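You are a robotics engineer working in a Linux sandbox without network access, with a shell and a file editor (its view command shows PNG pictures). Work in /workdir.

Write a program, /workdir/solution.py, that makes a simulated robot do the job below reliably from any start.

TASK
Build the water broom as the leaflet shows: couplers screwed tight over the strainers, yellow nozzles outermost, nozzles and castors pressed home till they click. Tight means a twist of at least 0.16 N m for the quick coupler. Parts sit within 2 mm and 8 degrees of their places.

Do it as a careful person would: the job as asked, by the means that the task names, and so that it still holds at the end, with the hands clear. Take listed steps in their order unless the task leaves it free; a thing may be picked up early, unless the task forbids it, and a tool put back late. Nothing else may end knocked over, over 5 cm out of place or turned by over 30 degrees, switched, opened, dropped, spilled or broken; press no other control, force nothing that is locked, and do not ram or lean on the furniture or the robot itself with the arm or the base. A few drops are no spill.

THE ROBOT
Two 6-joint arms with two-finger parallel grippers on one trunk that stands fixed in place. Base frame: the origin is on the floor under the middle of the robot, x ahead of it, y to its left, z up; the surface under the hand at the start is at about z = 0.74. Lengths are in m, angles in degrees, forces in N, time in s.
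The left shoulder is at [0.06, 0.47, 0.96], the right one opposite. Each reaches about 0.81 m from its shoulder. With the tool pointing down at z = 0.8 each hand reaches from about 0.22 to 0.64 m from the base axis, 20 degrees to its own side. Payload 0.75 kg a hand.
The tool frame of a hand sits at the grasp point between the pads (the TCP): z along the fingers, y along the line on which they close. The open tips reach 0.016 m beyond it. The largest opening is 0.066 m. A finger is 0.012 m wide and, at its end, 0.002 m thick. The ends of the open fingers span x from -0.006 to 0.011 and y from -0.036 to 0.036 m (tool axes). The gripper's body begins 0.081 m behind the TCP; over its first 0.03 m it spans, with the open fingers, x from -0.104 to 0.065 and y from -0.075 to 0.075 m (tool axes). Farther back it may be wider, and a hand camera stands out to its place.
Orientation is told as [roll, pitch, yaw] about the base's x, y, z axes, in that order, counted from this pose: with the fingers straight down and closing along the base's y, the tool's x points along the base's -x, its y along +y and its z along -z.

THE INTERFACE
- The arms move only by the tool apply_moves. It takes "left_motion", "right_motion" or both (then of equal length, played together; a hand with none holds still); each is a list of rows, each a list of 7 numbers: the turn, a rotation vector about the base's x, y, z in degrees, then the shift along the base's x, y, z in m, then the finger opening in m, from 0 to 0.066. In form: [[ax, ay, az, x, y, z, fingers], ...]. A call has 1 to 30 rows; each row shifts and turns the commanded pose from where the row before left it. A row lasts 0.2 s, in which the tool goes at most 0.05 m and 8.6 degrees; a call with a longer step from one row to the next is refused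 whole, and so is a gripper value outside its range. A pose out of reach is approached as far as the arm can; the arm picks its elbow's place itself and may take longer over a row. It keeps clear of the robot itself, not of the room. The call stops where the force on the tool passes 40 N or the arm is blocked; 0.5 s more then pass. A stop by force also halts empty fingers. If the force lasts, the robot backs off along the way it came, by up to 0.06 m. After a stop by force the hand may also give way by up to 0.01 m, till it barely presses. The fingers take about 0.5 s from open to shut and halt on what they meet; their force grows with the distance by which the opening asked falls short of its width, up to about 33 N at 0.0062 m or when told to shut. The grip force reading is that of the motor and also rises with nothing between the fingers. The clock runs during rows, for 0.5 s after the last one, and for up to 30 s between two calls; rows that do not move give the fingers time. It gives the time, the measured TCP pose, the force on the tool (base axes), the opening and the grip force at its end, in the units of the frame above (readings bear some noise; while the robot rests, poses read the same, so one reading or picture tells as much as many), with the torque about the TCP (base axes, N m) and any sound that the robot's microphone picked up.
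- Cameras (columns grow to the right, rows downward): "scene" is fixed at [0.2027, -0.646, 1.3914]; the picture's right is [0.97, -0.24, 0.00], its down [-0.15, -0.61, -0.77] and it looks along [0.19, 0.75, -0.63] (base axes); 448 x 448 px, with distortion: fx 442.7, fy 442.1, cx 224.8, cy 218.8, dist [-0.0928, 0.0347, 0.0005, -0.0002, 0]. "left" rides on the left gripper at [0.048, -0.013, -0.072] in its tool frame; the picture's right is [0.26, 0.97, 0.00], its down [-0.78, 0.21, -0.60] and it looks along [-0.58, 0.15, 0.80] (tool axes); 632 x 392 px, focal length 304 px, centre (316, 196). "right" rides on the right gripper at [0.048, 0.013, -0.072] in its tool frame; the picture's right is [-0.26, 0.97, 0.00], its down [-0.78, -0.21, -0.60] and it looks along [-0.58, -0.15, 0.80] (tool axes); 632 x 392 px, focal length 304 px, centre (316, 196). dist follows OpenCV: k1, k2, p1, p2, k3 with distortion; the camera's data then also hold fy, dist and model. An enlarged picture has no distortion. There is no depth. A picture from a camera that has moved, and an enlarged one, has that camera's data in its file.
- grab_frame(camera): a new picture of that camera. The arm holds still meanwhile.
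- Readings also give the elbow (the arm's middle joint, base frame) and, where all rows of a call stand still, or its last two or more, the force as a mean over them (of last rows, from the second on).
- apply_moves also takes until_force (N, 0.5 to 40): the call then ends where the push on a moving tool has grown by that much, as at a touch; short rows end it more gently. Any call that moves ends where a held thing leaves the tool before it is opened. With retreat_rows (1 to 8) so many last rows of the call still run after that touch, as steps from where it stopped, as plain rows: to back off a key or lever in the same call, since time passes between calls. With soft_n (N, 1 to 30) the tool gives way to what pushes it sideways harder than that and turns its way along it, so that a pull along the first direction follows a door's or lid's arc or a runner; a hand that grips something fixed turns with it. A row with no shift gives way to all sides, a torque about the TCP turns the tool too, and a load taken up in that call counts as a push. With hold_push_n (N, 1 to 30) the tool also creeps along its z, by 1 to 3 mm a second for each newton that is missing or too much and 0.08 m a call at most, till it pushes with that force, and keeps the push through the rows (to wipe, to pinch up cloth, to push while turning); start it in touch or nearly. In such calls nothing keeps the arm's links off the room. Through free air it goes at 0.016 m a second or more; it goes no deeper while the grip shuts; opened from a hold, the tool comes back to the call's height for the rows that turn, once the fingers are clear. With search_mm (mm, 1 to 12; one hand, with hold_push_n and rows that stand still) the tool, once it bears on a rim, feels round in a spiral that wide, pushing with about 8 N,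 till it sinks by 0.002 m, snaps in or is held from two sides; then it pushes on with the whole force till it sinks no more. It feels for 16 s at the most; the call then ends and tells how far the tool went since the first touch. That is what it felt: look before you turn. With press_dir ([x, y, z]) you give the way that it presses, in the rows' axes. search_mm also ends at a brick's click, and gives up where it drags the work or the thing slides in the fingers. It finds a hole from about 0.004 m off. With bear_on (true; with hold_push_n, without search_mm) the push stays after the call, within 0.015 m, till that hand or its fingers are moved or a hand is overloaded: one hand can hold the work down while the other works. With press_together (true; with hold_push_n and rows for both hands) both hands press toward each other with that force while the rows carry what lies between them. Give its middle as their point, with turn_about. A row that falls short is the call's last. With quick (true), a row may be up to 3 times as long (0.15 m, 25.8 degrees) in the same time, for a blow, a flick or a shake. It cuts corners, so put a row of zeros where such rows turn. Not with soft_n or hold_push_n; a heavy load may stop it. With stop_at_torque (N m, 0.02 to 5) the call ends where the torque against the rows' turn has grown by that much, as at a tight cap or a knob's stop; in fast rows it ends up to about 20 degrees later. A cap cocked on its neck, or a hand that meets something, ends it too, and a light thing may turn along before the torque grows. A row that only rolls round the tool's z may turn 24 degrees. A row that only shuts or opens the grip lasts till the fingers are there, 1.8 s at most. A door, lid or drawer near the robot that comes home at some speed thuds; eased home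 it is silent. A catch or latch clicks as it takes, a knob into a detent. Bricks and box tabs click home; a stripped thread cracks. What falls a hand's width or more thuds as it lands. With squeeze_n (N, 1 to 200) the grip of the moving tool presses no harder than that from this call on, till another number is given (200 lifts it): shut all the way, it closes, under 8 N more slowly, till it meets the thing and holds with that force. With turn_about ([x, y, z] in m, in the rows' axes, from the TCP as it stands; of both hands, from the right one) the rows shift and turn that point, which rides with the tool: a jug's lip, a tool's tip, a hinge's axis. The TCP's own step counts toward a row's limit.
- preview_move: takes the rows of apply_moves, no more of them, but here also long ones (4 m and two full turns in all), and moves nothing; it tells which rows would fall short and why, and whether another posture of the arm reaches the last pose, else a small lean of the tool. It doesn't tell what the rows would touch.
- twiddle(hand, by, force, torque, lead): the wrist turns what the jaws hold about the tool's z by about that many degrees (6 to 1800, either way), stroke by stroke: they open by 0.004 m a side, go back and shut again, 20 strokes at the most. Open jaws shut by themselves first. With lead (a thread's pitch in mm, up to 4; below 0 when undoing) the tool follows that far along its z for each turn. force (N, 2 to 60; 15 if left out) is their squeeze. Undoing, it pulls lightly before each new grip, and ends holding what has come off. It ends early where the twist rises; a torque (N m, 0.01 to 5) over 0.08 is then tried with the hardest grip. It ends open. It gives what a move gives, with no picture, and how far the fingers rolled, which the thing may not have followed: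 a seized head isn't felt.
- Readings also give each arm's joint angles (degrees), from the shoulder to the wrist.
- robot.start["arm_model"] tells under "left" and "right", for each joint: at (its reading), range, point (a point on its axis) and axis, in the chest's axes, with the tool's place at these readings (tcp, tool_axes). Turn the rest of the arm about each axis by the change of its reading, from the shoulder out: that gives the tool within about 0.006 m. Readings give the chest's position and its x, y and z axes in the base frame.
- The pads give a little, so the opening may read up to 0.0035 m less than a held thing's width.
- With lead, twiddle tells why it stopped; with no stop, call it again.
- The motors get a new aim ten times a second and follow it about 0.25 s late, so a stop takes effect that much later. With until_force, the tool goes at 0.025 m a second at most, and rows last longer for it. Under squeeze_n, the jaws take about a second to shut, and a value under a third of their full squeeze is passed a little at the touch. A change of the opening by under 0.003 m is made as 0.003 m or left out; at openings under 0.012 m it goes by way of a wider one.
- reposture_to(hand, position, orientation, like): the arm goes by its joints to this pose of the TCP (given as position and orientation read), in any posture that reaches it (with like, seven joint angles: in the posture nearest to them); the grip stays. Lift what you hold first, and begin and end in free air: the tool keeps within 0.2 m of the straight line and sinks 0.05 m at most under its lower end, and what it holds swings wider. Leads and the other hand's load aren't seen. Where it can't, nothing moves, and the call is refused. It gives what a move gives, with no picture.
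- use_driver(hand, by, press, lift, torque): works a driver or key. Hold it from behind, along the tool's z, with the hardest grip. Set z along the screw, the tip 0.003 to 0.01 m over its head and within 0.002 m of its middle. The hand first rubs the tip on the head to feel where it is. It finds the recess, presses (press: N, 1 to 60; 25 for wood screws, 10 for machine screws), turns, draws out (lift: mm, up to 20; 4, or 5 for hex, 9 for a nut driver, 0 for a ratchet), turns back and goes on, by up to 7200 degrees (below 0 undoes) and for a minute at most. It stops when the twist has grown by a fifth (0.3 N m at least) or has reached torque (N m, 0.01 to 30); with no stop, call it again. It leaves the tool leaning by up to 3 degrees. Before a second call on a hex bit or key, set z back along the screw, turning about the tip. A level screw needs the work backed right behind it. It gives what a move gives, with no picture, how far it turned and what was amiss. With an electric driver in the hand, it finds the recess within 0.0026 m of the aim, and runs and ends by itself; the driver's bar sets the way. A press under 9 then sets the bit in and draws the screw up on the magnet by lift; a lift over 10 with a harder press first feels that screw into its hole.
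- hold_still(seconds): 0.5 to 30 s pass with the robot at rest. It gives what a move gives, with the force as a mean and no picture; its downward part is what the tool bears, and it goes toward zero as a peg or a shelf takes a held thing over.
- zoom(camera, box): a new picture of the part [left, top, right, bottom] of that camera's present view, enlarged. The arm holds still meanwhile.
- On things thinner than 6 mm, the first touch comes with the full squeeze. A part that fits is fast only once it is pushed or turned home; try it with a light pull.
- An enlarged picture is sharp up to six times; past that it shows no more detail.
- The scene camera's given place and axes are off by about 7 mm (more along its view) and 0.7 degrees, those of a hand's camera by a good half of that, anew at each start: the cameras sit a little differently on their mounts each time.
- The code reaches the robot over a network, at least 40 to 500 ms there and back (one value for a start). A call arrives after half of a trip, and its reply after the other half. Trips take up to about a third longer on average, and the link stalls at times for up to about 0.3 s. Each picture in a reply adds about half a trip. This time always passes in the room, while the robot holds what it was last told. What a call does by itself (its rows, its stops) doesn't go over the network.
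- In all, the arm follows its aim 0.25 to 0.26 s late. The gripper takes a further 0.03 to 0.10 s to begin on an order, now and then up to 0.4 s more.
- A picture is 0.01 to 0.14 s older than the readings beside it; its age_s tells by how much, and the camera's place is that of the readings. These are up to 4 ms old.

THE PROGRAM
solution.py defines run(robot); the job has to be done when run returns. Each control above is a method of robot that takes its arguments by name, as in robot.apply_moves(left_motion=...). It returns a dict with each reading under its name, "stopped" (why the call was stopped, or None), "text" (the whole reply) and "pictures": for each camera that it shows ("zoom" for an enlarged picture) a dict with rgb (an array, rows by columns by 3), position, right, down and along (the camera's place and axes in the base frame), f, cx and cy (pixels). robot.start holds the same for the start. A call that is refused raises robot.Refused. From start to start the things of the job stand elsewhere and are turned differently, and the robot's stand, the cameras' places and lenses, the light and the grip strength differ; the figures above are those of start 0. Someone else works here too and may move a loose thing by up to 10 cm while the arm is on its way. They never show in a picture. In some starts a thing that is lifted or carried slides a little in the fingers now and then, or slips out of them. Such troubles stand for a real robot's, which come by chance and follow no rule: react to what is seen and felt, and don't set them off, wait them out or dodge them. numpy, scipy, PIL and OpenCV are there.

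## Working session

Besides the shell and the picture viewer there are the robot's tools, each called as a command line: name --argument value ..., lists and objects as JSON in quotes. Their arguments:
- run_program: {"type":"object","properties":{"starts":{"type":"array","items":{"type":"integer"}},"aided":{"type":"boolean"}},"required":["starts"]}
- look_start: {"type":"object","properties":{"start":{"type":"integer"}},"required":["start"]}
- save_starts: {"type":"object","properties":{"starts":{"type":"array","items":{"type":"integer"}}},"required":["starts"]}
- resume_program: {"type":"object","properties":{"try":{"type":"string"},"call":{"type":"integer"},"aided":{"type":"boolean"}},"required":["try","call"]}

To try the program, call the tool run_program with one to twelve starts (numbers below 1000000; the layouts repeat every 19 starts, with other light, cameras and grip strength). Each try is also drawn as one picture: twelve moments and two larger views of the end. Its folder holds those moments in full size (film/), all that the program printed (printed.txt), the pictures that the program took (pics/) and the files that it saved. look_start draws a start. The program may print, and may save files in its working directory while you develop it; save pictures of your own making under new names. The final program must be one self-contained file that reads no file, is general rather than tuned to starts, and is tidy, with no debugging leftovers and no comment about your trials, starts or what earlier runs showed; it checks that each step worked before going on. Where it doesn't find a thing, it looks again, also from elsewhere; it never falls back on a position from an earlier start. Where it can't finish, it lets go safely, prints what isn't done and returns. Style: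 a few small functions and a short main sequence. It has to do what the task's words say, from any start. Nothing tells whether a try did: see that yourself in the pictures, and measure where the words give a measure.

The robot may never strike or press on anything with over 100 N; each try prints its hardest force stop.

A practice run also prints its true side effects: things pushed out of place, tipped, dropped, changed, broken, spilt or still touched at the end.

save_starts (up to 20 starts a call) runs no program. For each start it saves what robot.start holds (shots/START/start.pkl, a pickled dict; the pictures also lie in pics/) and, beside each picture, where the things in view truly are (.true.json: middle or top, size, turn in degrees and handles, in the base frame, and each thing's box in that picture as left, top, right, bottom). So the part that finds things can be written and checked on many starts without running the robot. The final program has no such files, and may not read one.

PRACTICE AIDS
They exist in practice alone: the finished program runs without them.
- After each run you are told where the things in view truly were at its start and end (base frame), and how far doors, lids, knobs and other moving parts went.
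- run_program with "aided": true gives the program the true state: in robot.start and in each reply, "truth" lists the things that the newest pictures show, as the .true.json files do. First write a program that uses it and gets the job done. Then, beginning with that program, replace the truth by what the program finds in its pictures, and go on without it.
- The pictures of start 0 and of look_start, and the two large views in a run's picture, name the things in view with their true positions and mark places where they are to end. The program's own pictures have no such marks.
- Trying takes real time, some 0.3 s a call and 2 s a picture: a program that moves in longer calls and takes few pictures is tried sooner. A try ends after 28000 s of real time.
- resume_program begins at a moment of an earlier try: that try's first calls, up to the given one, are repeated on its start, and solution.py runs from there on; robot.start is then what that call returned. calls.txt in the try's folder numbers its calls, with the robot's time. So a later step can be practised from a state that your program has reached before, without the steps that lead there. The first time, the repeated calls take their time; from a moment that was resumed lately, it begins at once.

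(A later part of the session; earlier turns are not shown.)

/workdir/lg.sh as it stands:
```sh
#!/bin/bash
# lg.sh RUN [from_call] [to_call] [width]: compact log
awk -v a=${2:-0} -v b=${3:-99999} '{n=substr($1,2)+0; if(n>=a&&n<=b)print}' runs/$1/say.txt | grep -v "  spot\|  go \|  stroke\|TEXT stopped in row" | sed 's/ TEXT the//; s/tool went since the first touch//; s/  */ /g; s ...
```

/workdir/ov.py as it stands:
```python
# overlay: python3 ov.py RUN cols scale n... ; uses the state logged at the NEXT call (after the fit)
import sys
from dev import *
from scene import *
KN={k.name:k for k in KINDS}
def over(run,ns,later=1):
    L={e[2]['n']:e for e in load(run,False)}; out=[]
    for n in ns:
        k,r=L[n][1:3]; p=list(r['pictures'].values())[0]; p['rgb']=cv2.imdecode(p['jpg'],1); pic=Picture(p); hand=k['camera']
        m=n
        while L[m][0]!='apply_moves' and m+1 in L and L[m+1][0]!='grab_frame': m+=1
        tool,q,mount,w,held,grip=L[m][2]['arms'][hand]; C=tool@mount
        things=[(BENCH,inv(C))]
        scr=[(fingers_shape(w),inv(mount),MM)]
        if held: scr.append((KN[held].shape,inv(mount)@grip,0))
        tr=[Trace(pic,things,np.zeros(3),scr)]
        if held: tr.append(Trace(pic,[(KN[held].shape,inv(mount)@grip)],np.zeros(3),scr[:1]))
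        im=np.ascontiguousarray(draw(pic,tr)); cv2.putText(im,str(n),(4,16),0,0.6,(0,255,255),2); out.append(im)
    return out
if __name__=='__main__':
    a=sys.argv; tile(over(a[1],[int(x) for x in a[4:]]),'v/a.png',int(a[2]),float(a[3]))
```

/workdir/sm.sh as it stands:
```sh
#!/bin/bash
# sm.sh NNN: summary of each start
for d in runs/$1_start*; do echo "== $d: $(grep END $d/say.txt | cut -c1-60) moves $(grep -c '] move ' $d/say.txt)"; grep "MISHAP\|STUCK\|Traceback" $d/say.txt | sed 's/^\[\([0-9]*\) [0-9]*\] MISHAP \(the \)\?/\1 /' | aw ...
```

run_program --starts '[57,58,60,61,62,63,67,69,71,72,73,75]'

```text
start 57: the program ran to its end; ended at 1683 s after 775 calls; force stops 0; side effects: none; picture: runs/033_start57/film.png
truly, at the start (base frame, m): jet strainer middle [0.485, 0.117, 0.75], turned 96.0 degrees; jet strainer middle [0.374, 0.276, 0.75], turned 76.0 degrees; jet strainer middle [0.279, -0.112, 0.75], turned -61.0 degrees; jet strainer middle [0.445, -0.008, 0.747], turned -171.0 degrees; height spacer middle [0.41, 0.031, 0.764], turned -53.0 degrees; height spacer middle [0.449, -0.122, 0.764], turned -177.0 degrees; quick coupler middle [0.509, 0.215, 0.753], turned 146.0 degrees; quick coupler middle [0.309, 0.05, 0.753], turned 97.0 degrees; quick coupler middle [0.339, -0.082, 0.753], turned -76.0 degrees; quick coupler middle [0.384, 0.133, 0.77], turned 93.0 degrees; yellow nozzle middle [0.471, -0.004, 0.75], turned 24.0 degrees; green nozzle middle [0.271, -0.044, 0.75], turned 176.0 degrees; green nozzle middle [0.345, -0.248, 0.75], turned -136.0 degrees; yellow nozzle middle [0.408, -0.264, 0.75], turned -82.0 degrees; swivel castor middle [0.28, 0.007, 0.752], turned -150.0 degrees; swivel castor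 middle [0.522, -0.236, 0.752], turned -103.0 degrees
truly, at the end (base frame, m): height spacer middle [0.55, 0.144, 0.781], turned -90.0 degrees; quick coupler middle [0.55, 0.079, 0.792], turned 157.0 degrees; quick coupler middle [0.55, 0.023, 0.792], turned 119.0 degrees; green nozzle middle [0.55, 0.023, 0.812], turned -156.0 degrees; yellow nozzle middle [0.55, 0.079, 0.81], turned -143.0 degrees; swivel castor middle [0.55, 0.148, 0.822], turned 92.0 degrees; adjusting knob middle [0.505, 0.53, 0.853], turned -90.0 degrees; scrap dish middle [0.385, 0.38, 0.752], turned -90.0 degrees; new piston middle [0.545, 0.395, 0.79], turned -90.0 degrees

start 58: the program ran to its end; ended at 1818 s after 858 calls; force stops 0; side effects: none; picture: runs/033_start58/film.png
truly, at the start (base frame, m): jet strainer middle [0.36, 0.205, 0.75], turned 150.0 degrees; jet strainer middle [0.507, 0.128, 0.75], turned -9.0 degrees; jet strainer middle [0.303, 0.098, 0.75], turned -129.0 degrees; jet strainer middle [0.487, -0.025, 0.75], turned 104.0 degrees; height spacer middle [0.296, 0.306, 0.747], turned 7.0 degrees; height spacer middle [0.354, -0.116, 0.747], turned 57.0 degrees; quick coupler middle [0.512, 0.351, 0.753], turned -46.0 degrees; quick coupler middle [0.49, 0.181, 0.753], turned 132.0 degrees; quick coupler middle [0.389, 0.024, 0.77], turned -136.0 degrees; quick coupler middle [0.523, -0.153, 0.753], turned -58.0 degrees; yellow nozzle middle [0.289, 0.256, 0.75], turned 89.0 degrees; green nozzle middle [0.507, 0.427, 0.75], turned 141.0 degrees; green nozzle middle [0.318, 0.045, 0.75], turned 75.0 degrees; yellow nozzle middle [0.479, -0.087, 0.75], turned 130.0 degrees; swivel castor middle [0.427, 0.203, 0.769], turned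 65.0 degrees; swivel castor middle [0.418, 0.108, 0.76], turned -6.0 degrees
truly, at the end (base frame, m): height spacer middle [0.55, 0.245, 0.781], turned 85.0 degrees; quick coupler middle [0.55, 0.179, 0.792], turned 126.0 degrees; quick coupler middle [0.55, 0.123, 0.792], turned 107.0 degrees; green nozzle middle [0.55, 0.123, 0.811], turned 35.0 degrees; yellow nozzle middle [0.55, 0.179, 0.811], turned -168.0 degrees; swivel castor middle [0.55, 0.248, 0.822], turned 91.0 degrees; scrap dish middle [0.385, 0.48, 0.752], turned -90.0 degrees; adjusting knob middle [0.505, 0.63, 0.853], turned -90.0 degrees; new piston middle [0.545, 0.495, 0.79], turned -90.0 degrees; diaphragm plate middle [0.595, -0.525, 0.748], turned -90.0 degrees

start 60: the program ran to its end; ended at 1898 s after 809 calls; force stops 0; side effects: none; picture: runs/033_start60/film.png
truly, at the start (base frame, m): jet strainer middle [0.314, -0.2, 0.75], turned -70.0 degrees; jet strainer middle [0.492, 0.089, 0.75], turned -176.0 degrees; jet strainer middle [0.482, 0.274, 0.75], turned 74.0 degrees; jet strainer middle [0.27, 0.041, 0.75], turned 10.0 degrees; height spacer middle [0.484, 0.177, 0.747], turned -72.0 degrees; height spacer middle [0.481, -0.064, 0.747], turned 85.0 degrees; quick coupler middle [0.383, 0.234, 0.753], turned 150.0 degrees; quick coupler middle [0.304, -0.141, 0.753], turned 119.0 degrees; quick coupler middle [0.492, -0.125, 0.753], turned -24.0 degrees; quick coupler middle [0.331, -0.076, 0.753], turned 56.0 degrees; yellow nozzle middle [0.272, -0.023, 0.75], turned -178.0 degrees; green nozzle middle [0.327, 0.228, 0.75], turned 163.0 degrees; green nozzle middle [0.526, -0.229, 0.75], turned -152.0 degrees; yellow nozzle middle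 [0.474, -0.007, 0.75], turned -101.0 degrees; swivel castor middle [0.422, -0.004, 0.752], turned 82.0 degrees; swivel castor middle [0.403, -0.092, 0.769], turned -90.0 degrees
truly, at the end (base frame, m): height spacer middle [0.55, 0.145, 0.781], turned -109.0 degrees; height spacer middle [0.549, -0.155, 0.781], turned 121.0 degrees; quick coupler middle [0.55, -0.033, 0.792], turned 104.0 degrees; quick coupler middle [0.55, 0.023, 0.792], turned -131.0 degrees; quick coupler middle [0.55, -0.089, 0.792], turned 69.0 degrees; quick coupler middle [0.55, 0.079, 0.792], turned 118.0 degrees; yellow nozzle middle [0.55, 0.079, 0.811], turned -147.0 degrees; green nozzle middle [0.55, 0.023, 0.81], turned 164.0 degrees; green nozzle middle [0.55, -0.033, 0.811], turned 140.0 degrees; yellow nozzle middle [0.549, -0.089, 0.811], turned 135.0 degrees; swivel castor middle [0.55, 0.148, 0.823], turned 92.0 degrees; swivel castor middle [0.55, -0.152, 0.822], turned 88.0 degrees; adjusting knob middle [0.505, 0.53, 0.853], turned -90.0 degrees; scrap dish middle [0.385, 0.38, 0.752], turned -90.0 degrees; new piston middle [0.545, 0.395, 0.79], turned -90.0 degrees

start 61: the program ran to its end; ended at 1384 s after 611 calls; force stops 1, the hardest at 40 N; side effects: none; picture: runs/033_start61/film.png
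truly, at the start (base frame, m): jet strainer middle [0.301, -0.059, 0.75], turned 33.0 degrees; jet strainer middle [0.501, 0.019, 0.75], turned -61.0 degrees; jet strainer middle [0.475, 0.236, 0.75], turned 33.0 degrees; jet strainer middle [0.492, -0.268, 0.75], turned -134.0 degrees; height spacer middle [0.497, 0.097, 0.747], turned 172.0 degrees; height spacer middle [0.337, -0.187, 0.747], turned -93.0 degrees; quick coupler middle [0.339, -0.236, 0.753], turned -176.0 degrees; quick coupler middle [0.351, 0.214, 0.753], turned -10.0 degrees; quick coupler middle [0.301, -0.15, 0.753], turned -68.0 degrees; quick coupler middle [0.486, 0.148, 0.753], turned 171.0 degrees; yellow nozzle middle [0.351, 0.114, 0.75], turned 21.0 degrees; green nozzle middle [0.345, 0.067, 0.75], turned -62.0 degrees; green nozzle middle [0.349, 0.016, 0.75], turned 127.0 degrees; yellow nozzle middle [0.565, -0.225, 0.75], turned -162.0 degrees; swivel castor middle [0.436, -0.003, 0.752], turned -57.0 degrees; swivel castor middle [0.391, -0.137, 0.769], turned 68.0 degrees
truly, at the end (base frame, m): height spacer middle [0.497, 0.097, 0.747], turned 172.0 degrees; height spacer middle [0.337, -0.187, 0.747], turned -93.0 degrees; quick coupler middle [0.549, -0.033, 0.792], turned -160.0 degrees; quick coupler middle [0.549, -0.089, 0.792], turned -164.0 degrees; quick coupler middle [0.549, 0.023, 0.792], turned -109.0 degrees; quick coupler middle [0.549, 0.079, 0.792], turned 169.0 degrees; yellow nozzle middle [0.351, 0.114, 0.75], turned 21.0 degrees; green nozzle middle [0.549, -0.034, 0.817], turned 115.0 degrees; green nozzle middle [0.549, 0.023, 0.81], turned -154.0 degrees; yellow nozzle middle [0.565, -0.225, 0.75], turned -162.0 degrees; swivel castor middle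 [0.436, -0.003, 0.752], turned -57.0 degrees; swivel castor middle [0.391, -0.137, 0.769], turned 68.0 degrees; adjusting knob middle [0.505, 0.53, 0.853], turned -90.0 degrees; scrap dish middle [0.385, 0.38, 0.752], turned -90.0 degrees; new piston middle [0.545, 0.395, 0.79], turned -90.0 degrees
Stopped: a green nozzle could not be fitted. Not done: 7

start 62: the program ran to its end; ended at 1607 s after 734 calls; force stops 0; side effects: none; picture: runs/033_start62/film.png
truly, at the start (base frame, m): jet strainer middle [0.474, 0.006, 0.75], turned 1.0 degrees; jet strainer middle [0.47, 0.072, 0.75], turned 62.0 degrees; jet strainer middle [0.492, 0.287, 0.75], turned 36.0 degrees; jet strainer middle [0.547, -0.091, 0.75], turned 5.0 degrees; height spacer middle [0.42, 0.332, 0.764], turned -19.0 degrees; height spacer middle [0.406, 0.241, 0.764], turned -9.0 degrees; quick coupler middle [0.341, 0.269, 0.753], turned -43.0 degrees; quick coupler middle [0.469, 0.424, 0.753], turned -95.0 degrees; quick coupler middle [0.394, -0.023, 0.77], turned 136.0 degrees; quick coupler middle [0.43, 0.136, 0.753], turned -149.0 degrees; yellow nozzle middle [0.283, 0.332, 0.75], turned 126.0 degrees; green nozzle middle [0.492, 0.225, 0.75], turned 28.0 degrees; green nozzle middle [0.307, -0.023, 0.75], turned -143.0 degrees; yellow nozzle middle [0.301, 0.083, 0.75], turned -108.0 degrees; swivel castor middle [0.502, 0.352, 0.752], turned -86.0 degrees; swivel castor middle [0.302, 0.031, 0.752], turned 24.0 degrees
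truly, at the end (base frame, m): height spacer middle [0.55, -0.005, 0.781], turned -51.0 degrees; height spacer middle [0.55, 0.295, 0.781], turned 63.0 degrees; quick coupler middle [0.55, 0.061, 0.792], turned 166.0 degrees; quick coupler middle [0.55, 0.229, 0.792], turned 120.0 degrees; quick coupler middle [0.55, 0.117, 0.792], turned 178.0 degrees; quick coupler middle [0.55, 0.173, 0.792], turned 121.0 degrees; yellow nozzle middle [0.549, 0.061, 0.81], turned 168.0 degrees; green nozzle middle [0.55, 0.117, 0.811], turned 180.0 degrees; green nozzle middle [0.55, 0.173, 0.811], turned 113.0 degrees; yellow nozzle middle [0.55, 0.229, 0.811], turned -177.0 degrees; swivel castor middle [0.55, 0.298, 0.822], turned 90.0 degrees; swivel castor middle [0.549, -0.002, 0.822], turned 92.0 degrees; scrap dish middle [0.385, 0.53, 0.752], turned -90.0 degrees; adjusting knob middle [0.505, 0.68, 0.853], turned -90.0 degrees; new piston middle [0.545, 0.545, 0.79], turned -90.0 degrees; diaphragm plate middle [0.595, -0.475, 0.748], turned -90.0 degrees

start 63: the program ran to its end; ended at 1694 s after 812 calls; force stops 0; side effects: none; picture: runs/033_start63/film.png
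truly, at the start (base frame, m): jet strainer middle [0.333, 0.038, 0.75], turned -27.0 degrees; jet strainer middle [0.544, -0.022, 0.75], turned 126.0 degrees; jet strainer middle [0.553, -0.169, 0.75], turned 155.0 degrees; jet strainer middle [0.344, 0.14, 0.75], turned -40.0 degrees; height spacer middle [0.385, 0.082, 0.747], turned 28.0 degrees; height spacer middle [0.496, 0.128, 0.764], turned 138.0 degrees; quick coupler middle [0.343, 0.23, 0.753], turned 144.0 degrees; quick coupler middle [0.398, 0.137, 0.753], turned -81.0 degrees; quick coupler middle [0.532, 0.043, 0.753], turned 51.0 degrees; quick coupler middle [0.463, 0.034, 0.753], turned -43.0 degrees; yellow nozzle middle [0.354, -0.025, 0.75], turned 35.0 degrees; green nozzle middle [0.615, 0.36, 0.75], turned -34.0 degrees; green nozzle middle [0.598, -0.201, 0.75], turned -171.0 degrees; yellow nozzle middle [0.547, 0.129, 0.75], turned -122.0 degrees; swivel castor middle [0.534, 0.211, 0.758], turned -54.0 degrees; swivel castor middle [0.397, -0.217, 0.752], turned 86.0 degrees
truly, at the end (base frame, m): height spacer middle [0.6, -0.105, 0.781], turned 22.0 degrees; height spacer middle [0.599, 0.195, 0.781], turned 95.0 degrees; quick coupler middle [0.6, 0.073, 0.792], turned 120.0 degrees; quick coupler middle [0.6, -0.039, 0.792], turned -157.0 degrees; quick coupler middle [0.6, 0.129, 0.792], turned 164.0 degrees; yellow nozzle middle [0.6, -0.039, 0.811], turned -162.0 degrees; green nozzle middle [0.6, 0.073, 0.811], turned 115.0 degrees; green nozzle middle [0.6, 0.017, 0.811], turned 114.0 degrees; yellow nozzle middle [0.6, 0.129, 0.81], turned 130.0 degrees; swivel castor middle [0.6, 0.198, 0.822], turned 88.0 degrees; swivel castor middle [0.6, -0.102, 0.822], turned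 86.0 degrees; scrap dish middle [0.435, 0.43, 0.752], turned -90.0 degrees; adjusting knob middle [0.555, 0.58, 0.853], turned -90.0 degrees; new piston middle [0.595, 0.445, 0.79], turned -90.0 degrees

start 67: the program ran to its end; ended at 1975 s after 943 calls; force stops 0; side effects: none; picture: runs/033_start67/film.png
truly, at the start (base frame, m): jet strainer middle [0.263, -0.198, 0.75], turned 96.0 degrees; jet strainer middle [0.439, 0.295, 0.75], turned 89.0 degrees; jet strainer middle [0.37, 0.317, 0.75], turned 11.0 degrees; jet strainer middle [0.48, -0.037, 0.75], turned 176.0 degrees; height spacer middle [0.496, -0.106, 0.747], turned 45.0 degrees; height spacer middle [0.332, -0.11, 0.747], turned -114.0 degrees; quick coupler middle [0.494, 0.077, 0.753], turned -18.0 degrees; quick coupler middle [0.347, -0.173, 0.753], turned -157.0 degrees; quick coupler middle [0.345, 0.007, 0.753], turned -96.0 degrees; quick coupler middle [0.3, 0.113, 0.753], turned -30.0 degrees; yellow nozzle middle [0.3, 0.278, 0.75], turned 71.0 degrees; green nozzle middle [0.495, 0.032, 0.75], turned 124.0 degrees; green nozzle middle [0.494, 0.229, 0.75], turned -101.0 degrees; yellow nozzle middle [0.393, 0.057, 0.75], turned -52.0 degrees; swivel castor middle [0.313, 0.209, 0.752], turned 174.0 degrees; swivel castor middle [0.469, -0.188, 0.757], turned -158.0 degrees
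truly, at the end (base frame, m): height spacer middle [0.55, -0.104, 0.781], turned 57.0 degrees; height spacer middle [0.551, 0.195, 0.781], turned -103.0 degrees; quick coupler middle [0.55, 0.073, 0.792], turned -131.0 degrees; quick coupler middle [0.55, 0.129, 0.792], turned -127.0 degrees; quick coupler middle [0.55, 0.017, 0.792], turned 159.0 degrees; quick coupler middle [0.55, -0.039, 0.792], turned -165.0 degrees; yellow nozzle middle [0.55, 0.129, 0.811], turned 142.0 degrees; green nozzle middle [0.55, 0.073, 0.811], turned -111.0 degrees; green nozzle middle [0.55, 0.017, 0.811], turned -102.0 degrees; yellow nozzle middle [0.55, -0.039, 0.811], turned -101.0 degrees; swivel castor middle [0.55, -0.102, 0.822], turned 90.0 degrees; swivel castor middle [0.551, 0.192, 0.822], turned -90.0 degrees; adjusting knob middle [0.505, 0.58, 0.853], turned -90.0 degrees; scrap dish middle [0.385, 0.43, 0.752], turned -90.0 degrees; new piston middle [0.545, 0.445, 0.79], turned -90.0 degrees; diaphragm plate middle [0.595, -0.575, 0.748], turned -90.0 degrees

start 69: the program ran to its end; ended at 1946 s after 807 calls; force stops 0; side effects: none; picture: runs/033_start69/film.png
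truly, at the start (base frame, m): jet strainer middle [0.506, 0.077, 0.75], turned -165.0 degrees; jet strainer middle [0.499, 0.167, 0.75], turned 143.0 degrees; jet strainer middle [0.406, 0.058, 0.75], turned 118.0 degrees; jet strainer middle [0.454, 0.019, 0.75], turned -13.0 degrees; height spacer middle [0.353, 0.294, 0.747], turned 23.0 degrees; height spacer middle [0.418, -0.073, 0.764], turned -65.0 degrees; quick coupler middle [0.318, 0.021, 0.753], turned -7.0 degrees; quick coupler middle [0.472, 0.29, 0.753], turned 4.0 degrees; quick coupler middle [0.313, -0.147, 0.753], turned 30.0 degrees; quick coupler middle [0.478, -0.213, 0.753], turned -99.0 degrees; yellow nozzle middle [0.299, 0.099, 0.75], turned 65.0 degrees; green nozzle middle [0.354, 0.086, 0.75], turned -105.0 degrees; green nozzle middle [0.54, -0.195, 0.75], turned -93.0 degrees; yellow nozzle middle [0.445, 0.06, 0.75], turned -97.0 degrees; swivel castor middle [0.294, 0.199, 0.752], turned 172.0 degrees; swivel castor middle [0.308, -0.082, 0.752], turned -27.0 degrees
truly, at the end (base frame, m): height spacer middle [0.549, 0.195, 0.781], turned 47.0 degrees; height spacer middle [0.549, -0.105, 0.781], turned -132.0 degrees; quick coupler middle [0.55, -0.039, 0.792], turned 144.0 degrees; quick coupler middle [0.549, 0.129, 0.792], turned 168.0 degrees; quick coupler middle [0.55, 0.073, 0.792], turned 113.0 degrees; quick coupler middle [0.55, 0.017, 0.792], turned -146.0 degrees; yellow nozzle middle [0.549, -0.039, 0.811], turned 156.0 degrees; green nozzle middle [0.55, 0.073, 0.811], turned -156.0 degrees; green nozzle middle [0.549, 0.017, 0.811], turned 169.0 degrees; yellow nozzle middle [0.549, 0.129, 0.811], turned 163.0 degrees; swivel castor middle [0.549, 0.198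, 0.822], turned 91.0 degrees; swivel castor middle [0.55, -0.102, 0.822], turned 90.0 degrees; scrap dish middle [0.385, 0.43, 0.752], turned -90.0 degrees; new piston middle [0.545, 0.445, 0.79], turned -90.0 degrees; diaphragm plate middle [0.595, -0.575, 0.748], turned -90.0 degrees

start 71: the program ran to its end; ended at 1631 s after 754 calls; force stops 0; side effects: none; picture: runs/033_start71/film.png
truly, at the start (base frame, m): jet strainer middle [0.455, 0.251, 0.75], turned 132.0 degrees; jet strainer middle [0.331, 0.089, 0.75], turned 81.0 degrees; jet strainer middle [0.471, -0.181, 0.75], turned 155.0 degrees; jet strainer middle [0.358, 0.216, 0.75], turned -162.0 degrees; height spacer middle [0.333, 0.03, 0.747], turned -117.0 degrees; height spacer middle [0.403, 0.15, 0.764], turned 35.0 degrees; quick coupler middle [0.322, -0.224, 0.753], turned 73.0 degrees; quick coupler middle [0.313, 0.202, 0.753], turned 59.0 degrees; quick coupler middle [0.344, -0.165, 0.758], turned -175.0 degrees; quick coupler middle [0.519, -0.223, 0.753], turned 78.0 degrees; yellow nozzle middle [0.303, -0.138, 0.75], turned -173.0 degrees; green nozzle middle [0.546, 0.276, 0.75], turned -89.0 degrees; green nozzle middle [0.492, -0.048, 0.75], turned 43.0 degrees; yellow nozzle middle [0.291, 0.131, 0.75], turned -17.0 degrees; swivel castor middle [0.359, 0.267, 0.752], turned 67.0 degrees; swivel castor middle [0.322, -0.042, 0.752], turned 145.0 degrees
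truly, at the end (base frame, m): height spacer middle [0.55, -0.154, 0.781], turned 176.0 degrees; height spacer middle [0.549, 0.145, 0.781], turned -160.0 degrees; quick coupler middle [0.55, -0.033, 0.792], turned -109.0 degrees; quick coupler middle [0.549, 0.079, 0.792], turned 158.0 degrees; quick coupler middle [0.55, -0.089, 0.792], turned -141.0 degrees; quick coupler middle [0.55, 0.023, 0.792], turned -144.0 degrees; yellow nozzle middle [0.549, 0.079, 0.812], turned -136.0 degrees; green nozzle middle [0.549, 0.023, 0.811], turned -121.0 degrees; swivel castor middle [0.549, 0.148, 0.822], turned 91.0 degrees; swivel castor middle [0.55, -0.152, 0.822], turned 93.0 degrees; adjusting knob middle [0.505, 0.53, 0.853], turned -90.0 degrees; scrap dish middle [0.385, 0.38, 0.752], turned -90.0 degrees; new piston middle [0.545, 0.395, 0.79], turned -90.0 degrees

start 72: the program ran to its end; ended at 1357 s after 567 calls; force stops 0; side effects: none; picture: runs/033_start72/film.png
truly, at the start (base frame, m): jet strainer middle [0.359, -0.025, 0.75], turned 50.0 degrees; jet strainer middle [0.321, -0.095, 0.75], turned -86.0 degrees; jet strainer middle [0.353, 0.024, 0.75], turned 104.0 degrees; jet strainer middle [0.46, -0.332, 0.75], turned 178.0 degrees; height spacer middle [0.544, -0.228, 0.747], turned -59.0 degrees; height spacer middle [0.382, -0.3, 0.747], turned -139.0 degrees; quick coupler middle [0.395, 0.107, 0.753], turned -130.0 degrees; quick coupler middle [0.423, 0.184, 0.753], turned 98.0 degrees; quick coupler middle [0.368, -0.087, 0.753], turned 88.0 degrees; quick coupler middle [0.457, -0.054, 0.753], turned -117.0 degrees; yellow nozzle middle [0.472, 0.214, 0.75], turned -62.0 degrees; green nozzle middle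 [0.544, 0.075, 0.75], turned 22.0 degrees; green nozzle middle [0.323, -0.184, 0.75], turned -65.0 degrees; yellow nozzle middle [0.379, -0.154, 0.75], turned 48.0 degrees; swivel castor middle [0.469, 0.094, 0.769], turned 42.0 degrees; swivel castor middle [0.454, -0.183, 0.769], turned 34.0 degrees
truly, at the end (base frame, m): height spacer middle [0.544, -0.228, 0.747], turned -59.0 degrees; height spacer middle [0.382, -0.3, 0.747], turned -139.0 degrees; quick coupler middle [0.6, -0.138, 0.792], turned -171.0 degrees; quick coupler middle [0.6, 0.03, 0.792], turned 156.0 degrees; quick coupler middle [0.6, -0.026, 0.792], turned -39.0 degrees; quick coupler middle [0.6, -0.082, 0.792], turned -5.0 degrees; yellow nozzle middle [0.472, 0.214, 0.75], turned -62.0 degrees; green nozzle middle [0.544, 0.075, 0.75], turned 22.0 degrees; green nozzle middle [0.6, -0.026, 0.815], turned -121.0 degrees; yellow nozzle middle [0.379, -0.154, 0.75], turned 48.0 degrees; swivel castor middle [0.469, 0.094, 0.769], turned 42.0 degrees; swivel castor middle [0.454, -0.183, 0.769], turned 34.0 degrees; adjusting knob middle [0.555, 0.48, 0.853], turned -90.0 degrees; scrap dish middle [0.435, 0.33, 0.752], turned -90.0 degrees; new piston middle [0.595, 0.345, 0.79], turned -90.0 degrees
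Stopped: a green nozzle could not be fitted. Not done: 8

start 73: the program ran to its end; ended at 4411 s after 1556 calls; force stops 1, the hardest at 40 N; side effects: none; picture: runs/033_start73/film.png
truly, at the start (base frame, m): jet strainer middle [0.339, 0.02, 0.75], turned 41.0 degrees; jet strainer middle [0.322, 0.131, 0.75], turned 177.0 degrees; jet strainer middle [0.325, -0.109, 0.75], turned 57.0 degrees; jet strainer middle [0.503, 0.0, 0.75], turned 48.0 degrees; height spacer middle [0.503, -0.048, 0.751], turned 55.0 degrees; height spacer middle [0.36, -0.032, 0.751], turned -104.0 degrees; quick coupler middle [0.43, 0.16, 0.77], turned -101.0 degrees; quick coupler middle [0.311, 0.089, 0.753], turned 155.0 degrees; quick coupler middle [0.421, 0.282, 0.753], turned -170.0 degrees; quick coupler middle [0.442, 0.008, 0.753], turned 15.0 degrees; yellow nozzle middle [0.329, 0.257, 0.75], turned 146.0 degrees; green nozzle middle [0.29, 0.022, 0.75], turned 126.0 degrees; green nozzle middle [0.559, -0.252, 0.75], turned 119.0 degrees; yellow nozzle middle [0.377, -0.273, 0.75], turned -115.0 degrees; swivel castor middle [0.444, 0.08, 0.769], turned 104.0 degrees; swivel castor middle [0.312, -0.202, 0.752], turned -97.0 degrees
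truly, at the end (base frame, m): height spacer middle [0.503, -0.048, 0.751], turned 55.0 degrees; height spacer middle [0.36, -0.032, 0.751], turned -104.0 degrees; quick coupler middle [0.551, 0.023, 0.792], turned 160.0 degrees; quick coupler middle [0.551, -0.033, 0.792], turned -152.0 degrees; quick coupler middle [0.551, 0.079, 0.792], turned 124.0 degrees; quick coupler middle [0.551, -0.089, 0.792], turned -112.0 degrees; green nozzle middle [0.551, 0.024, 0.81], turned -114.0 degrees; green nozzle middle [0.315, 0.062, 0.75], turned 179.0 degrees; yellow nozzle middle [0.377, -0.273, 0.75], turned -115.0 degrees; swivel castor middle [0.444, 0.08, 0.769], turned 104.0 degrees; swivel castor middle [0.312, -0.202, 0.752], turned -97.0 degrees; adjusting knob middle [0.505, 0.53, 0.853], turned -90.0 degrees; scrap dish middle [0.385, 0.38, 0.752], turned -90.0 degrees; new piston middle [0.545, 0.395, 0.79], turned -90.0 degrees
Stopped: a green nozzle could not be fitted. Not done: 8

start 75: the program ran to its end; ended at 1687 s after 749 calls; force stops 5, the hardest at 46 N; side effects: none; picture: runs/033_start75/film.png
truly, at the start (base frame, m): jet strainer middle [0.54, -0.233, 0.75], turned -140.0 degrees; jet strainer middle [0.365, 0.005, 0.75], turned -126.0 degrees; jet strainer middle [0.496, 0.29, 0.75], turned -73.0 degrees; jet strainer middle [0.574, -0.23, 0.75], turned 96.0 degrees; height spacer middle [0.5, -0.144, 0.747], turned -65.0 degrees; height spacer middle [0.45, 0.075, 0.764], turned -63.0 degrees; quick coupler middle [0.407, 0.274, 0.753], turned 54.0 degrees; quick coupler middle [0.41, -0.182, 0.77], turned -128.0 degrees; quick coupler middle [0.3, 0.153, 0.753], turned -117.0 degrees; quick coupler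 middle [0.491, -0.284, 0.753], turned -167.0 degrees; yellow nozzle middle [0.326, -0.106, 0.75], turned -31.0 degrees; green nozzle middle [0.287, -0.013, 0.75], turned -23.0 degrees; green nozzle middle [0.282, -0.263, 0.75], turned -144.0 degrees; yellow nozzle middle [0.354, -0.297, 0.75], turned -74.0 degrees; swivel castor middle [0.442, 0.157, 0.769], turned 136.0 degrees; swivel castor middle [0.449, -0.005, 0.752], turned 46.0 degrees
truly, at the end (base frame, m): height spacer middle [0.5, -0.144, 0.747], turned -65.0 degrees; height spacer middle [0.45, 0.075, 0.764], turned -63.0 degrees; quick coupler middle [0.335, 0.064, 0.753], turned 63.0 degrees; yellow nozzle middle [0.326, -0.106, 0.75], turned -31.0 degrees; green nozzle middle [0.287, -0.013, 0.75], turned -23.0 degrees; green nozzle middle [0.282, -0.263, 0.75], turned -144.0 degrees; yellow nozzle middle [0.354, -0.297, 0.75], turned -74.0 degrees; swivel castor middle [0.442, 0.157, 0.769], turned 136.0 degrees; swivel castor middle [0.449, -0.005, 0.752], turned 46.0 degrees
Stopped: a coupler could not be fitted. Not done: 10
```

```bash
cd /workdir; ./sm.sh 033; grep -h "mount " runs/033_*/say.txt | cut -c1-110
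```

```text
== runs/033_start57: [775 1683] END 0 1683.2 cpu 141.99231278 moves 23
   coupler does not sit right: 244 355
== runs/033_start58: [858 1818] END 0 1817.7 cpu 203.237543263 moves 26
   coupler cannot be fitted as it lies in the fingers: 141
   yellow nozzle slipped out of the fingers: 652
   yellow nozzle does not sit right: 533
   coupler is no longer where it was: 128
   green nozzle slipped out of the fingers: 608
== runs/033_start60: [809 1898] END 0 1898.3 cpu 165.431054442 moves 22
== runs/033_start61: [611 1384] END 7 1384.2 cpu 125.892255139 moves 15
   green nozzle does not sit right: 537
   1367] STUCK a green nozzle could not be fitted: [610
   fingers did not get hold of the coupler: 292
   no green nozzle was found that can be taken: 558 574 590 606 610 610 610 610 610 610 610
   green nozzle is no longer where it was: 541
== runs/033_start62: [734 1607] END 0 1606.6 cpu 136.331083126 moves 24
   coupler slipped out of the fingers: 146
== runs/033_start63: [812 1694] END 0 1693.7 cpu 134.156227922 moves 25
   castor lies otherwise than it was seen: 764 784
   fingers did not get hold of the castor: 761
== runs/033_start67: [943 1975] END 0 1974.7 cpu 210.664020245 moves 31
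   fingers did not get hold of the castor: 818
   coupler is no longer where it was: 231
== runs/033_start69: [807 1946] END 0 1946.2 cpu 171.194944602 moves 24
   yellow nozzle slipped out of the fingers: 669
   strainer lies otherwise than it was seen: 87
== runs/033_start71: [754 1631] END 0 1630.9 cpu 117.146538407 moves 20
== runs/033_start72: [567 1357] END 8 1356.8 cpu 83.752801207 moves 11
   green nozzle does not sit right: 566
   no green nozzle was found that can be taken: 566 566 566 566 566 566 566 566 566 566 566 566 566
   1344] STUCK a green nozzle could not be fitted: [566
== runs/033_start73: [1556 4410] END 8 4410.5 cpu 254.334950432 moves 25
   green nozzle did not go onto its seat: 662 750 839 930 1019 1105 1191 1279 1368 1457 1548
   4389] STUCK a green nozzle could not be fitted: [1548
   coupler does not sit right: 228
   green nozzle is no longer where it was: 543
   green nozzle is not on its seat: 520
== runs/033_start75: [749 1687] END 10 1686.7 cpu 224.574503057 moves 20
   1678] STUCK a coupler could not be fitted: [748
   coupler slipped out of the fingers: 381 434 559
   coupler lies otherwise than it was seen: 352 407 551 673 748
   coupler does not sit right: 372
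   coupler did not go onto its seat: 542 663 739
[3 6] mount left 0.962708 [ 0.  -0.  -0.   1.1  4.7 -6.5] [0. 0. 0. 0. 0. 0.]
[14 29] mount right 0.9906061 [ 0.  -0.  -0.  -8.3 -3.1  5.5] [0. 0. 0. 0. 0. 0.]
[3 7] mount left 0.97456926 [ 0.  -0.  -0.   0.7  0.1 -3.4] [0. 0. 0. 0. 0. 0.]
[12 26] mount right 0.99421525 [-0.  -0.   0.   1.3  0.7 -3.6] [0. 0. 0. 0. 0. 0.]
[3 6] mount left 0.8945639 [ 0.   0.  -0.  -4.4  0.   1.3] [0. 0. 0. 0. 0. 0.]
[11 31] mount right 0.98762757 [-0.  -0.   0.  -1.2  4.4 -1.4] [0. 0. 0. 0. 0. 0.]
[3 6] mount left 0.99113286 [-0.   0.   0.   0.9 -2.5 -1.4] [-0.   0.   0.   0.1 -0.  -0.1]
[12 23] mount right 0.9910568 [-0.  -0.   0.  -6.1 -1.2  4.7] [-0. -0.  0. -0. -0. -0.]
[3 7] mount left 0.9939275 [ 0.  -0.  -0.  -3.5  0.2 -0.8] [ 0. -0. -0.  0.  0. -0.]
[12 25] mount right 0.995011 [ 0.  -0.  -0.  -2.6  0.3 -0.3] [0. 0. 0. 0. 0. 0.]
[3 6] mount left 0.9797356 [ 0.  -0.  -0.  -2.2  0.9 -2. ] [0. 0. 0. 0. 0. 0.]
[13 36] mount right 0.9922726 [-0.  -0.   0.  -0.7 -1.1 -0.6] [0. 0. 0. 0. 0. 0.]
[3 6] mount left 0.97051364 [ 0.  -0.  -0.   2.2 -5.2 -3.8] [0. 0. 0. 0. 0. 0.]
[12 26] mount right 0.9888589 [-0.  -0.   0.1 -0.4  1.2  1.9] [0. 0. 0. 0. 0. 0.]
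[3 6] mount left 0.98390263 [ 0.  -0.  -0.  -9.7 -0.8  4.3] [0. 0. 0. 0. 0. 0.]
[11 23] mount right 0.9930123 [-0.  -0.   0.   3.2  4.5 -0.3] [0. 0. 0. 0. 0. 0.]
[3 6] mount left 0.99540377 [-0.  -0.   0.  -3.1  4.1 -3.7] [0. 0. 0. 0. 0. 0.]
[10 20] mount right 0.99298215 [-0.  -0.   0.  -1.5  6.   2.6] [0. 0. 0. 0. 0. 0.]
[3 6] mount left 0.9937409 [ 0.  -0.  -0.  -0.9 -5.5 -4.9] [ 0.   0.  -0.   0.  -0.  -0.1]
[11 26] mount right 0.9962227 [-0.  -0.   0.  -3.9 -2.8 -4.5] [0. 0. 0. 0. 0. 0.]
[3 6] mount left 0.9693704 [ 0.  -0.  -0.  -4.8  0.8  0.8] [0. 0. 0. 0. 0. 0.]
[12 28] mount right 0.9917217 [-0.  -0.   0.   0.7 -4.1 -8.1] [0. 0. 0. 0. 0. 0.]
[3 6] mount left 0.92675036 [-0.   0.   0.  -4.8  1.6 -1.5] [0. 0. 0. 0. 0. 0.]
[11 22] mount right 0.9736362 [-0.   0.  -0.   2.9 -1.  -1.5] [0. 0. 0. 0. 0. 0.]
```

```bash
cd /workdir && ./lg.sh 033_start61 505 600 170 | head -70
```

```text
[505 1157] inhand 0.91 [-0. 0. -0.1 0. 0. -0.] w 19.5 bench True 0.85 265 1 [0.3 0. 0.1 -0.2 -0.4 1.]
[507 1161] down [-0.2 0.1 0.2 0.7 -0.8 1.6] [-0.7 1.7 1.6]
[508 1164] move green nozzle [-234.3 -7.3 12.1] [-0. 1. -0.] left tilt 46 direct True merit 2.7
[512 1172] look green nozzle 0.97 [0.5 0. 0. -1.9 -0.1 -2.3] at [-236.2 -20.4 9.8] [-0. 10. 0.1] bench False 0.89 63 1 [-0.1 -0.1 -0. 0.6 -0.4 0.4]
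[514 1176] settled [1. -0.4 -0.7 -0.4 1. -0.7] [0.5 -0.1 0.8]
[515 1179] width 19.5 want 21.0
[518 1180] inhand 0.94 [0.2 -0.3 -0.2 0.2 -0.5 -0.7] w 19.5 bench True 0.89 140 1 [0.1 -0.3 0.1 0.2 -0.5 0.5]
[521 1187] inhand 0.92 [-0.2 -0.8 0.2 0. 0. -0.2] w 19.5 bench True 0.77 744 1 [0. 0. -0.1 0.1 1.4 -0.2]
[521 1187] foot [-2. 0.9 16.8] lean 2.1 [-0.1 0.2 0.8]
[523 1191] aligned [0.9 0.4 -0.5 0.1 -0.2 0.]
[525 1200] left : [-0.0006, 0.0011, -0.0066]
[527 1200] inhand 0.8 [0.1 0.4 -0.1 -0. -0. 0.2] w 19.5 bench True 0.76 1026 1 [0.4 0.1 -0.1 0.5 -1. 0.4]
[527 1200] foot [0.5 -0.1 -6.9] lean 0.0 [-0.3 0.7 -0.4]
[528 1203] push 8 [7.5 -6.9 8.6] [-0.1 -0.2 -0.1 0.3 0.2 5.] None
[529 1204] push 15 [8.4 -7. 11.] [0.3 -0.1 -0.2 -1. 1.7 4.3] None
[530 1205] push 21 [8.2 -9.2 13.6] [0.7 -0. -0.4 -1.3 2.3 4.] None
[531 1206] push 27 [7.8 -8.3 18.] [0.8 0.4 -0.6 -1.7 3. 3.4] None
[532 1207] push 33 [13.2 -13.7 19.] [1.1 0.4 -0.9 -2.5 3.6 2.7] None
[533 1209] TEXT stops so far: 1, the hardest at 40 N
[533 1209] push 39 [-6.8 7.5 2.6] [3.2 2.4 -1.1 -5.2 15.8 -6.8] None
[534 1210] TEXT stops so far: 1, the hardest at 40 N
[535 1213] TEXT stops so far: 1, the hardest at 40 N
[537 1213] look green nozzle 0.24 [-0.4 0.4 0. -3.8 -5.1 2.2] at [4.9 -22. 55.7] [0.1 -0. 10.] bench True 0.76 956 1 [-0. 0.1 -0. 0.3 0.4 -0.4]
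[537 1213] anew 0.72 [-6.4 95.6 61.1 -12.8 -25.8 -8.5]
[537 1213] MISHAP the green nozzle does not sit right
[537 1213] move green nozzle [5.4 -33.9 45.1] [0.7 0.7 -0.] right tilt 125 direct False merit -4.67
[538 1222] TEXT stops so far: 1, the hardest at 40 N
[539 1227] TEXT stops so far: 1, the hardest at 40 N
[541 1227] look green nozzle 0.33 [-1.6 1.7 1.2 -3.1 2.9 5.6] at [-7.3 -39.8 50.6] [7.2 6.9 -0.4] bench True 0.84 782 1 [-0. 0. 0. 1.1 0. -0.2]
[541 1227] anew 0.36 [-0. 19.6 75. 23.6 8.9 -1.]
[541 1227] MISHAP the green nozzle is no longer where it was
[542 1233] TEXT stops so far: 1, the hardest at 40 N
[544 1236] TEXT stops so far: 1, the hardest at 40 N
[546 1239] TEXT stops so far: 1, the hardest at 40 N
[548 1242] TEXT stops so far: 1, the hardest at 40 N
[550 1246] TEXT stops so far: 1, the hardest at 40 N
[551 1252] TEXT stops so far: 1, the hardest at 40 N
[553 1255] TEXT stops so far: 1, the hardest at 40 N
[555 1258] TEXT stops so far: 1, the hardest at 40 N
[557 1261] TEXT stops so far: 1, the hardest at 40 N
[558 1261] MISHAP no green nozzle was found that can be taken
[559 1265] TEXT stops so far: 1, the hardest at 40 N
[560 1269] TEXT stops so far: 1, the hardest at 40 N
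[562 1272] TEXT stops so far: 1, the hardest at 40 N
[564 1275] TEXT stops so far: 1, the hardest at 40 N
[566 1280] TEXT stops so far: 1, the hardest at 40 N
[567 1284] TEXT stops so far: 1, the hardest at 40 N
[569 1288] TEXT stops so far: 1, the hardest at 40 N
[571 1291] TEXT stops so far: 1, the hardest at 40 N
[573 1294] TEXT stops so far: 1, the hardest at 40 N
[574 1294] MISHAP no green nozzle was found that can be taken
[575 1298] TEXT stops so far: 1, the hardest at 40 N
[576 1302] TEXT stops so far: 1, the hardest at 40 N
[578 1305] TEXT stops so far: 1, the hardest at 40 N
[580 1309] TEXT stops so far: 1, the hardest at 40 N
[582 1313] TEXT stops so far: 1, the hardest at 40 N
[583 1318] TEXT stops so far: 1, the hardest at 40 N
[585 1321] TEXT stops so far: 1, the hardest at 40 N
[587 1324] TEXT stops so far: 1, the hardest at 40 N
[589 1327] TEXT stops so far: 1, the hardest at 40 N
[590 1327] MISHAP no green nozzle was found that can be taken
[591 1331] TEXT stops so far: 1, the hardest at 40 N
[592 1335] TEXT stops so far: 1, the hardest at 40 N
[594 1338] TEXT stops so far: 1, the hardest at 40 N
[596 1341] TEXT stops so far: 1, the hardest at 40 N
[598 1345] TEXT stops so far: 1, the hardest at 40 N
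[599 1350] TEXT stops so far: 1, the hardest at 40 N
```

```bash
cd /workdir && sed -i 's/TEXT stopped in row"/TEXT stopped in row\\|stops so far"/' lg.sh; grep "^\[53[345] " runs/033_start61/say.txt | cut -c1-200; python3 ov.py 033_start61 3 0.8 521 526 527 536 537 541; ./lg.sh 033_start72 535 570 170 | head -40
```

```text
[533 1209]    TEXT stops so far: 1, the hardest at 40 N
[533 1209]    TEXT stopped in row 3 (left hand): the force on the tool passed its limit at 40 N (the readings are from after the 
[533 1209]   push 39 [-6.8  7.5  2.6] [ 3.2  2.4 -1.1 -5.2 15.8 -6.8] None
[534 1210]    TEXT stops so far: 1, the hardest at 40 N
[535 1213]    TEXT stops so far: 1, the hardest at 40 N
[535 1278] settled [0.1 0. -0.7 0.4 -0.8 0.4] [-0.6 -1. 0.5]
[536 1280] width 19.4 want 21.0
[539 1281] inhand 0.94 [0.6 -0.2 -0.6 1.3 -0.1 0.6] w 19.4 bench True 0.9 208 1 [0.1 0.1 0.1 -0.6 -0.2 0.4]
[542 1288] inhand 1.0 [0.1 -0.5 -0.1 -0. 0. -0.3] w 19.4 bench True 0.82 604 1 [0.1 -0.4 0.3 0.5 0.7 0.2]
[542 1288] foot [-0.2 -1.2 8.1] lean 0.6 [0.4 0. -0.6]
[544 1292] aligned [-0.4 0.5 0.1 0.9 -0. -0.3]
[546 1310] right : [0.0006, -0.0019, -0.0019]
[549 1312] inhand 0.91 [-0.4 -5. 0.3 -2.5 0.1 0.2] w 19.4 bench True 0.83 730 1 [-0.1 -0.1 -0.4 -0.4 0.5 0.9]
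[549 1312] foot [2.8 3.4 0.] lean 6.7 [0.2 0.6 0.]
[552 1317] aligned [-0.3 0. -0.8 0.7 -0.3 -0.3]
[554 1330] right : [-0.001, -0.0035, -0.0066]
[556 1330] inhand 0.94 [0.2 -3.4 -0.2 -1.3 -0.1 0.9] w 19.4 bench True 0.84 755 1 [0.1 0.2 0.4 -0.1 -0.2 0.]
[556 1330] foot [1. -0.4 -6.4] lean 4.2 [-1.3 -1.4 0.6]
[557 1332] push 8 [-1.5 -2.7 6.3] [-0. -0.1 0.2 -0.7 -1.3 5.2] None
[558 1334] push 15 [8.4 5.8 11.7] [-0.2 0.2 -0.1 -1.3 -2.1 4.3] None
[559 1335] push 21 [5.9 3.4 14.8] [-0.5 0.3 -0. -2.1 -2.4 3.7] None
[560 1336] push 27 [8.2 4.9 16.4] [-0.6 0.7 0.1 -3.1 -3.4 2.7] None
[561 1338] push 33 [12.5 9.8 20.5] [-0.8 0.8 0.3 -3.7 -4.1 0.8] None
[562 1339] push 39 [1.1 0.7 4.3] [-7.1 8.2 1. -30.2 -26.5 -64.9] None
[566 1344] look green nozzle 0.39 [1.6 0.2 -0.1 0.2 -2.3 -0.6] at [-11.4 16.5 31.] [0.6 0.2 10.] bench True 0.85 875 1 [0.2 0.2 0.6 -0.4 -1.2 -0.4]
[566 1344] anew 0.55 [-101.3 100.5 43.1 7.4 0.3 -4.1]
[566 1344] MISHAP the green nozzle does not sit right
[566 1344] MISHAP no green nozzle was found that can be taken
[566 1344] MISHAP no green nozzle was found that can be taken
[566 1344] MISHAP no green nozzle was found that can be taken
[566 1344] MISHAP no green nozzle was found that can be taken
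[566 1344] MISHAP no green nozzle was found that can be taken
[566 1344] MISHAP no green nozzle was found that can be taken
[566 1344] MISHAP no green nozzle was found that can be taken
[566 1344] MISHAP no green nozzle was found that can be taken
[566 1344] MISHAP no green nozzle was found that can be taken
[566 1344] MISHAP no green nozzle was found that can be taken
[566 1344] MISHAP no green nozzle was found that can be taken
[566 1344] MISHAP no green nozzle was found that can be taken
[566 1344] MISHAP no green nozzle was found that can be taken
[566 1344] STUCK a green nozzle could not be fitted
[567 1357] END 8 1356.8 cpu 83.752801207
```

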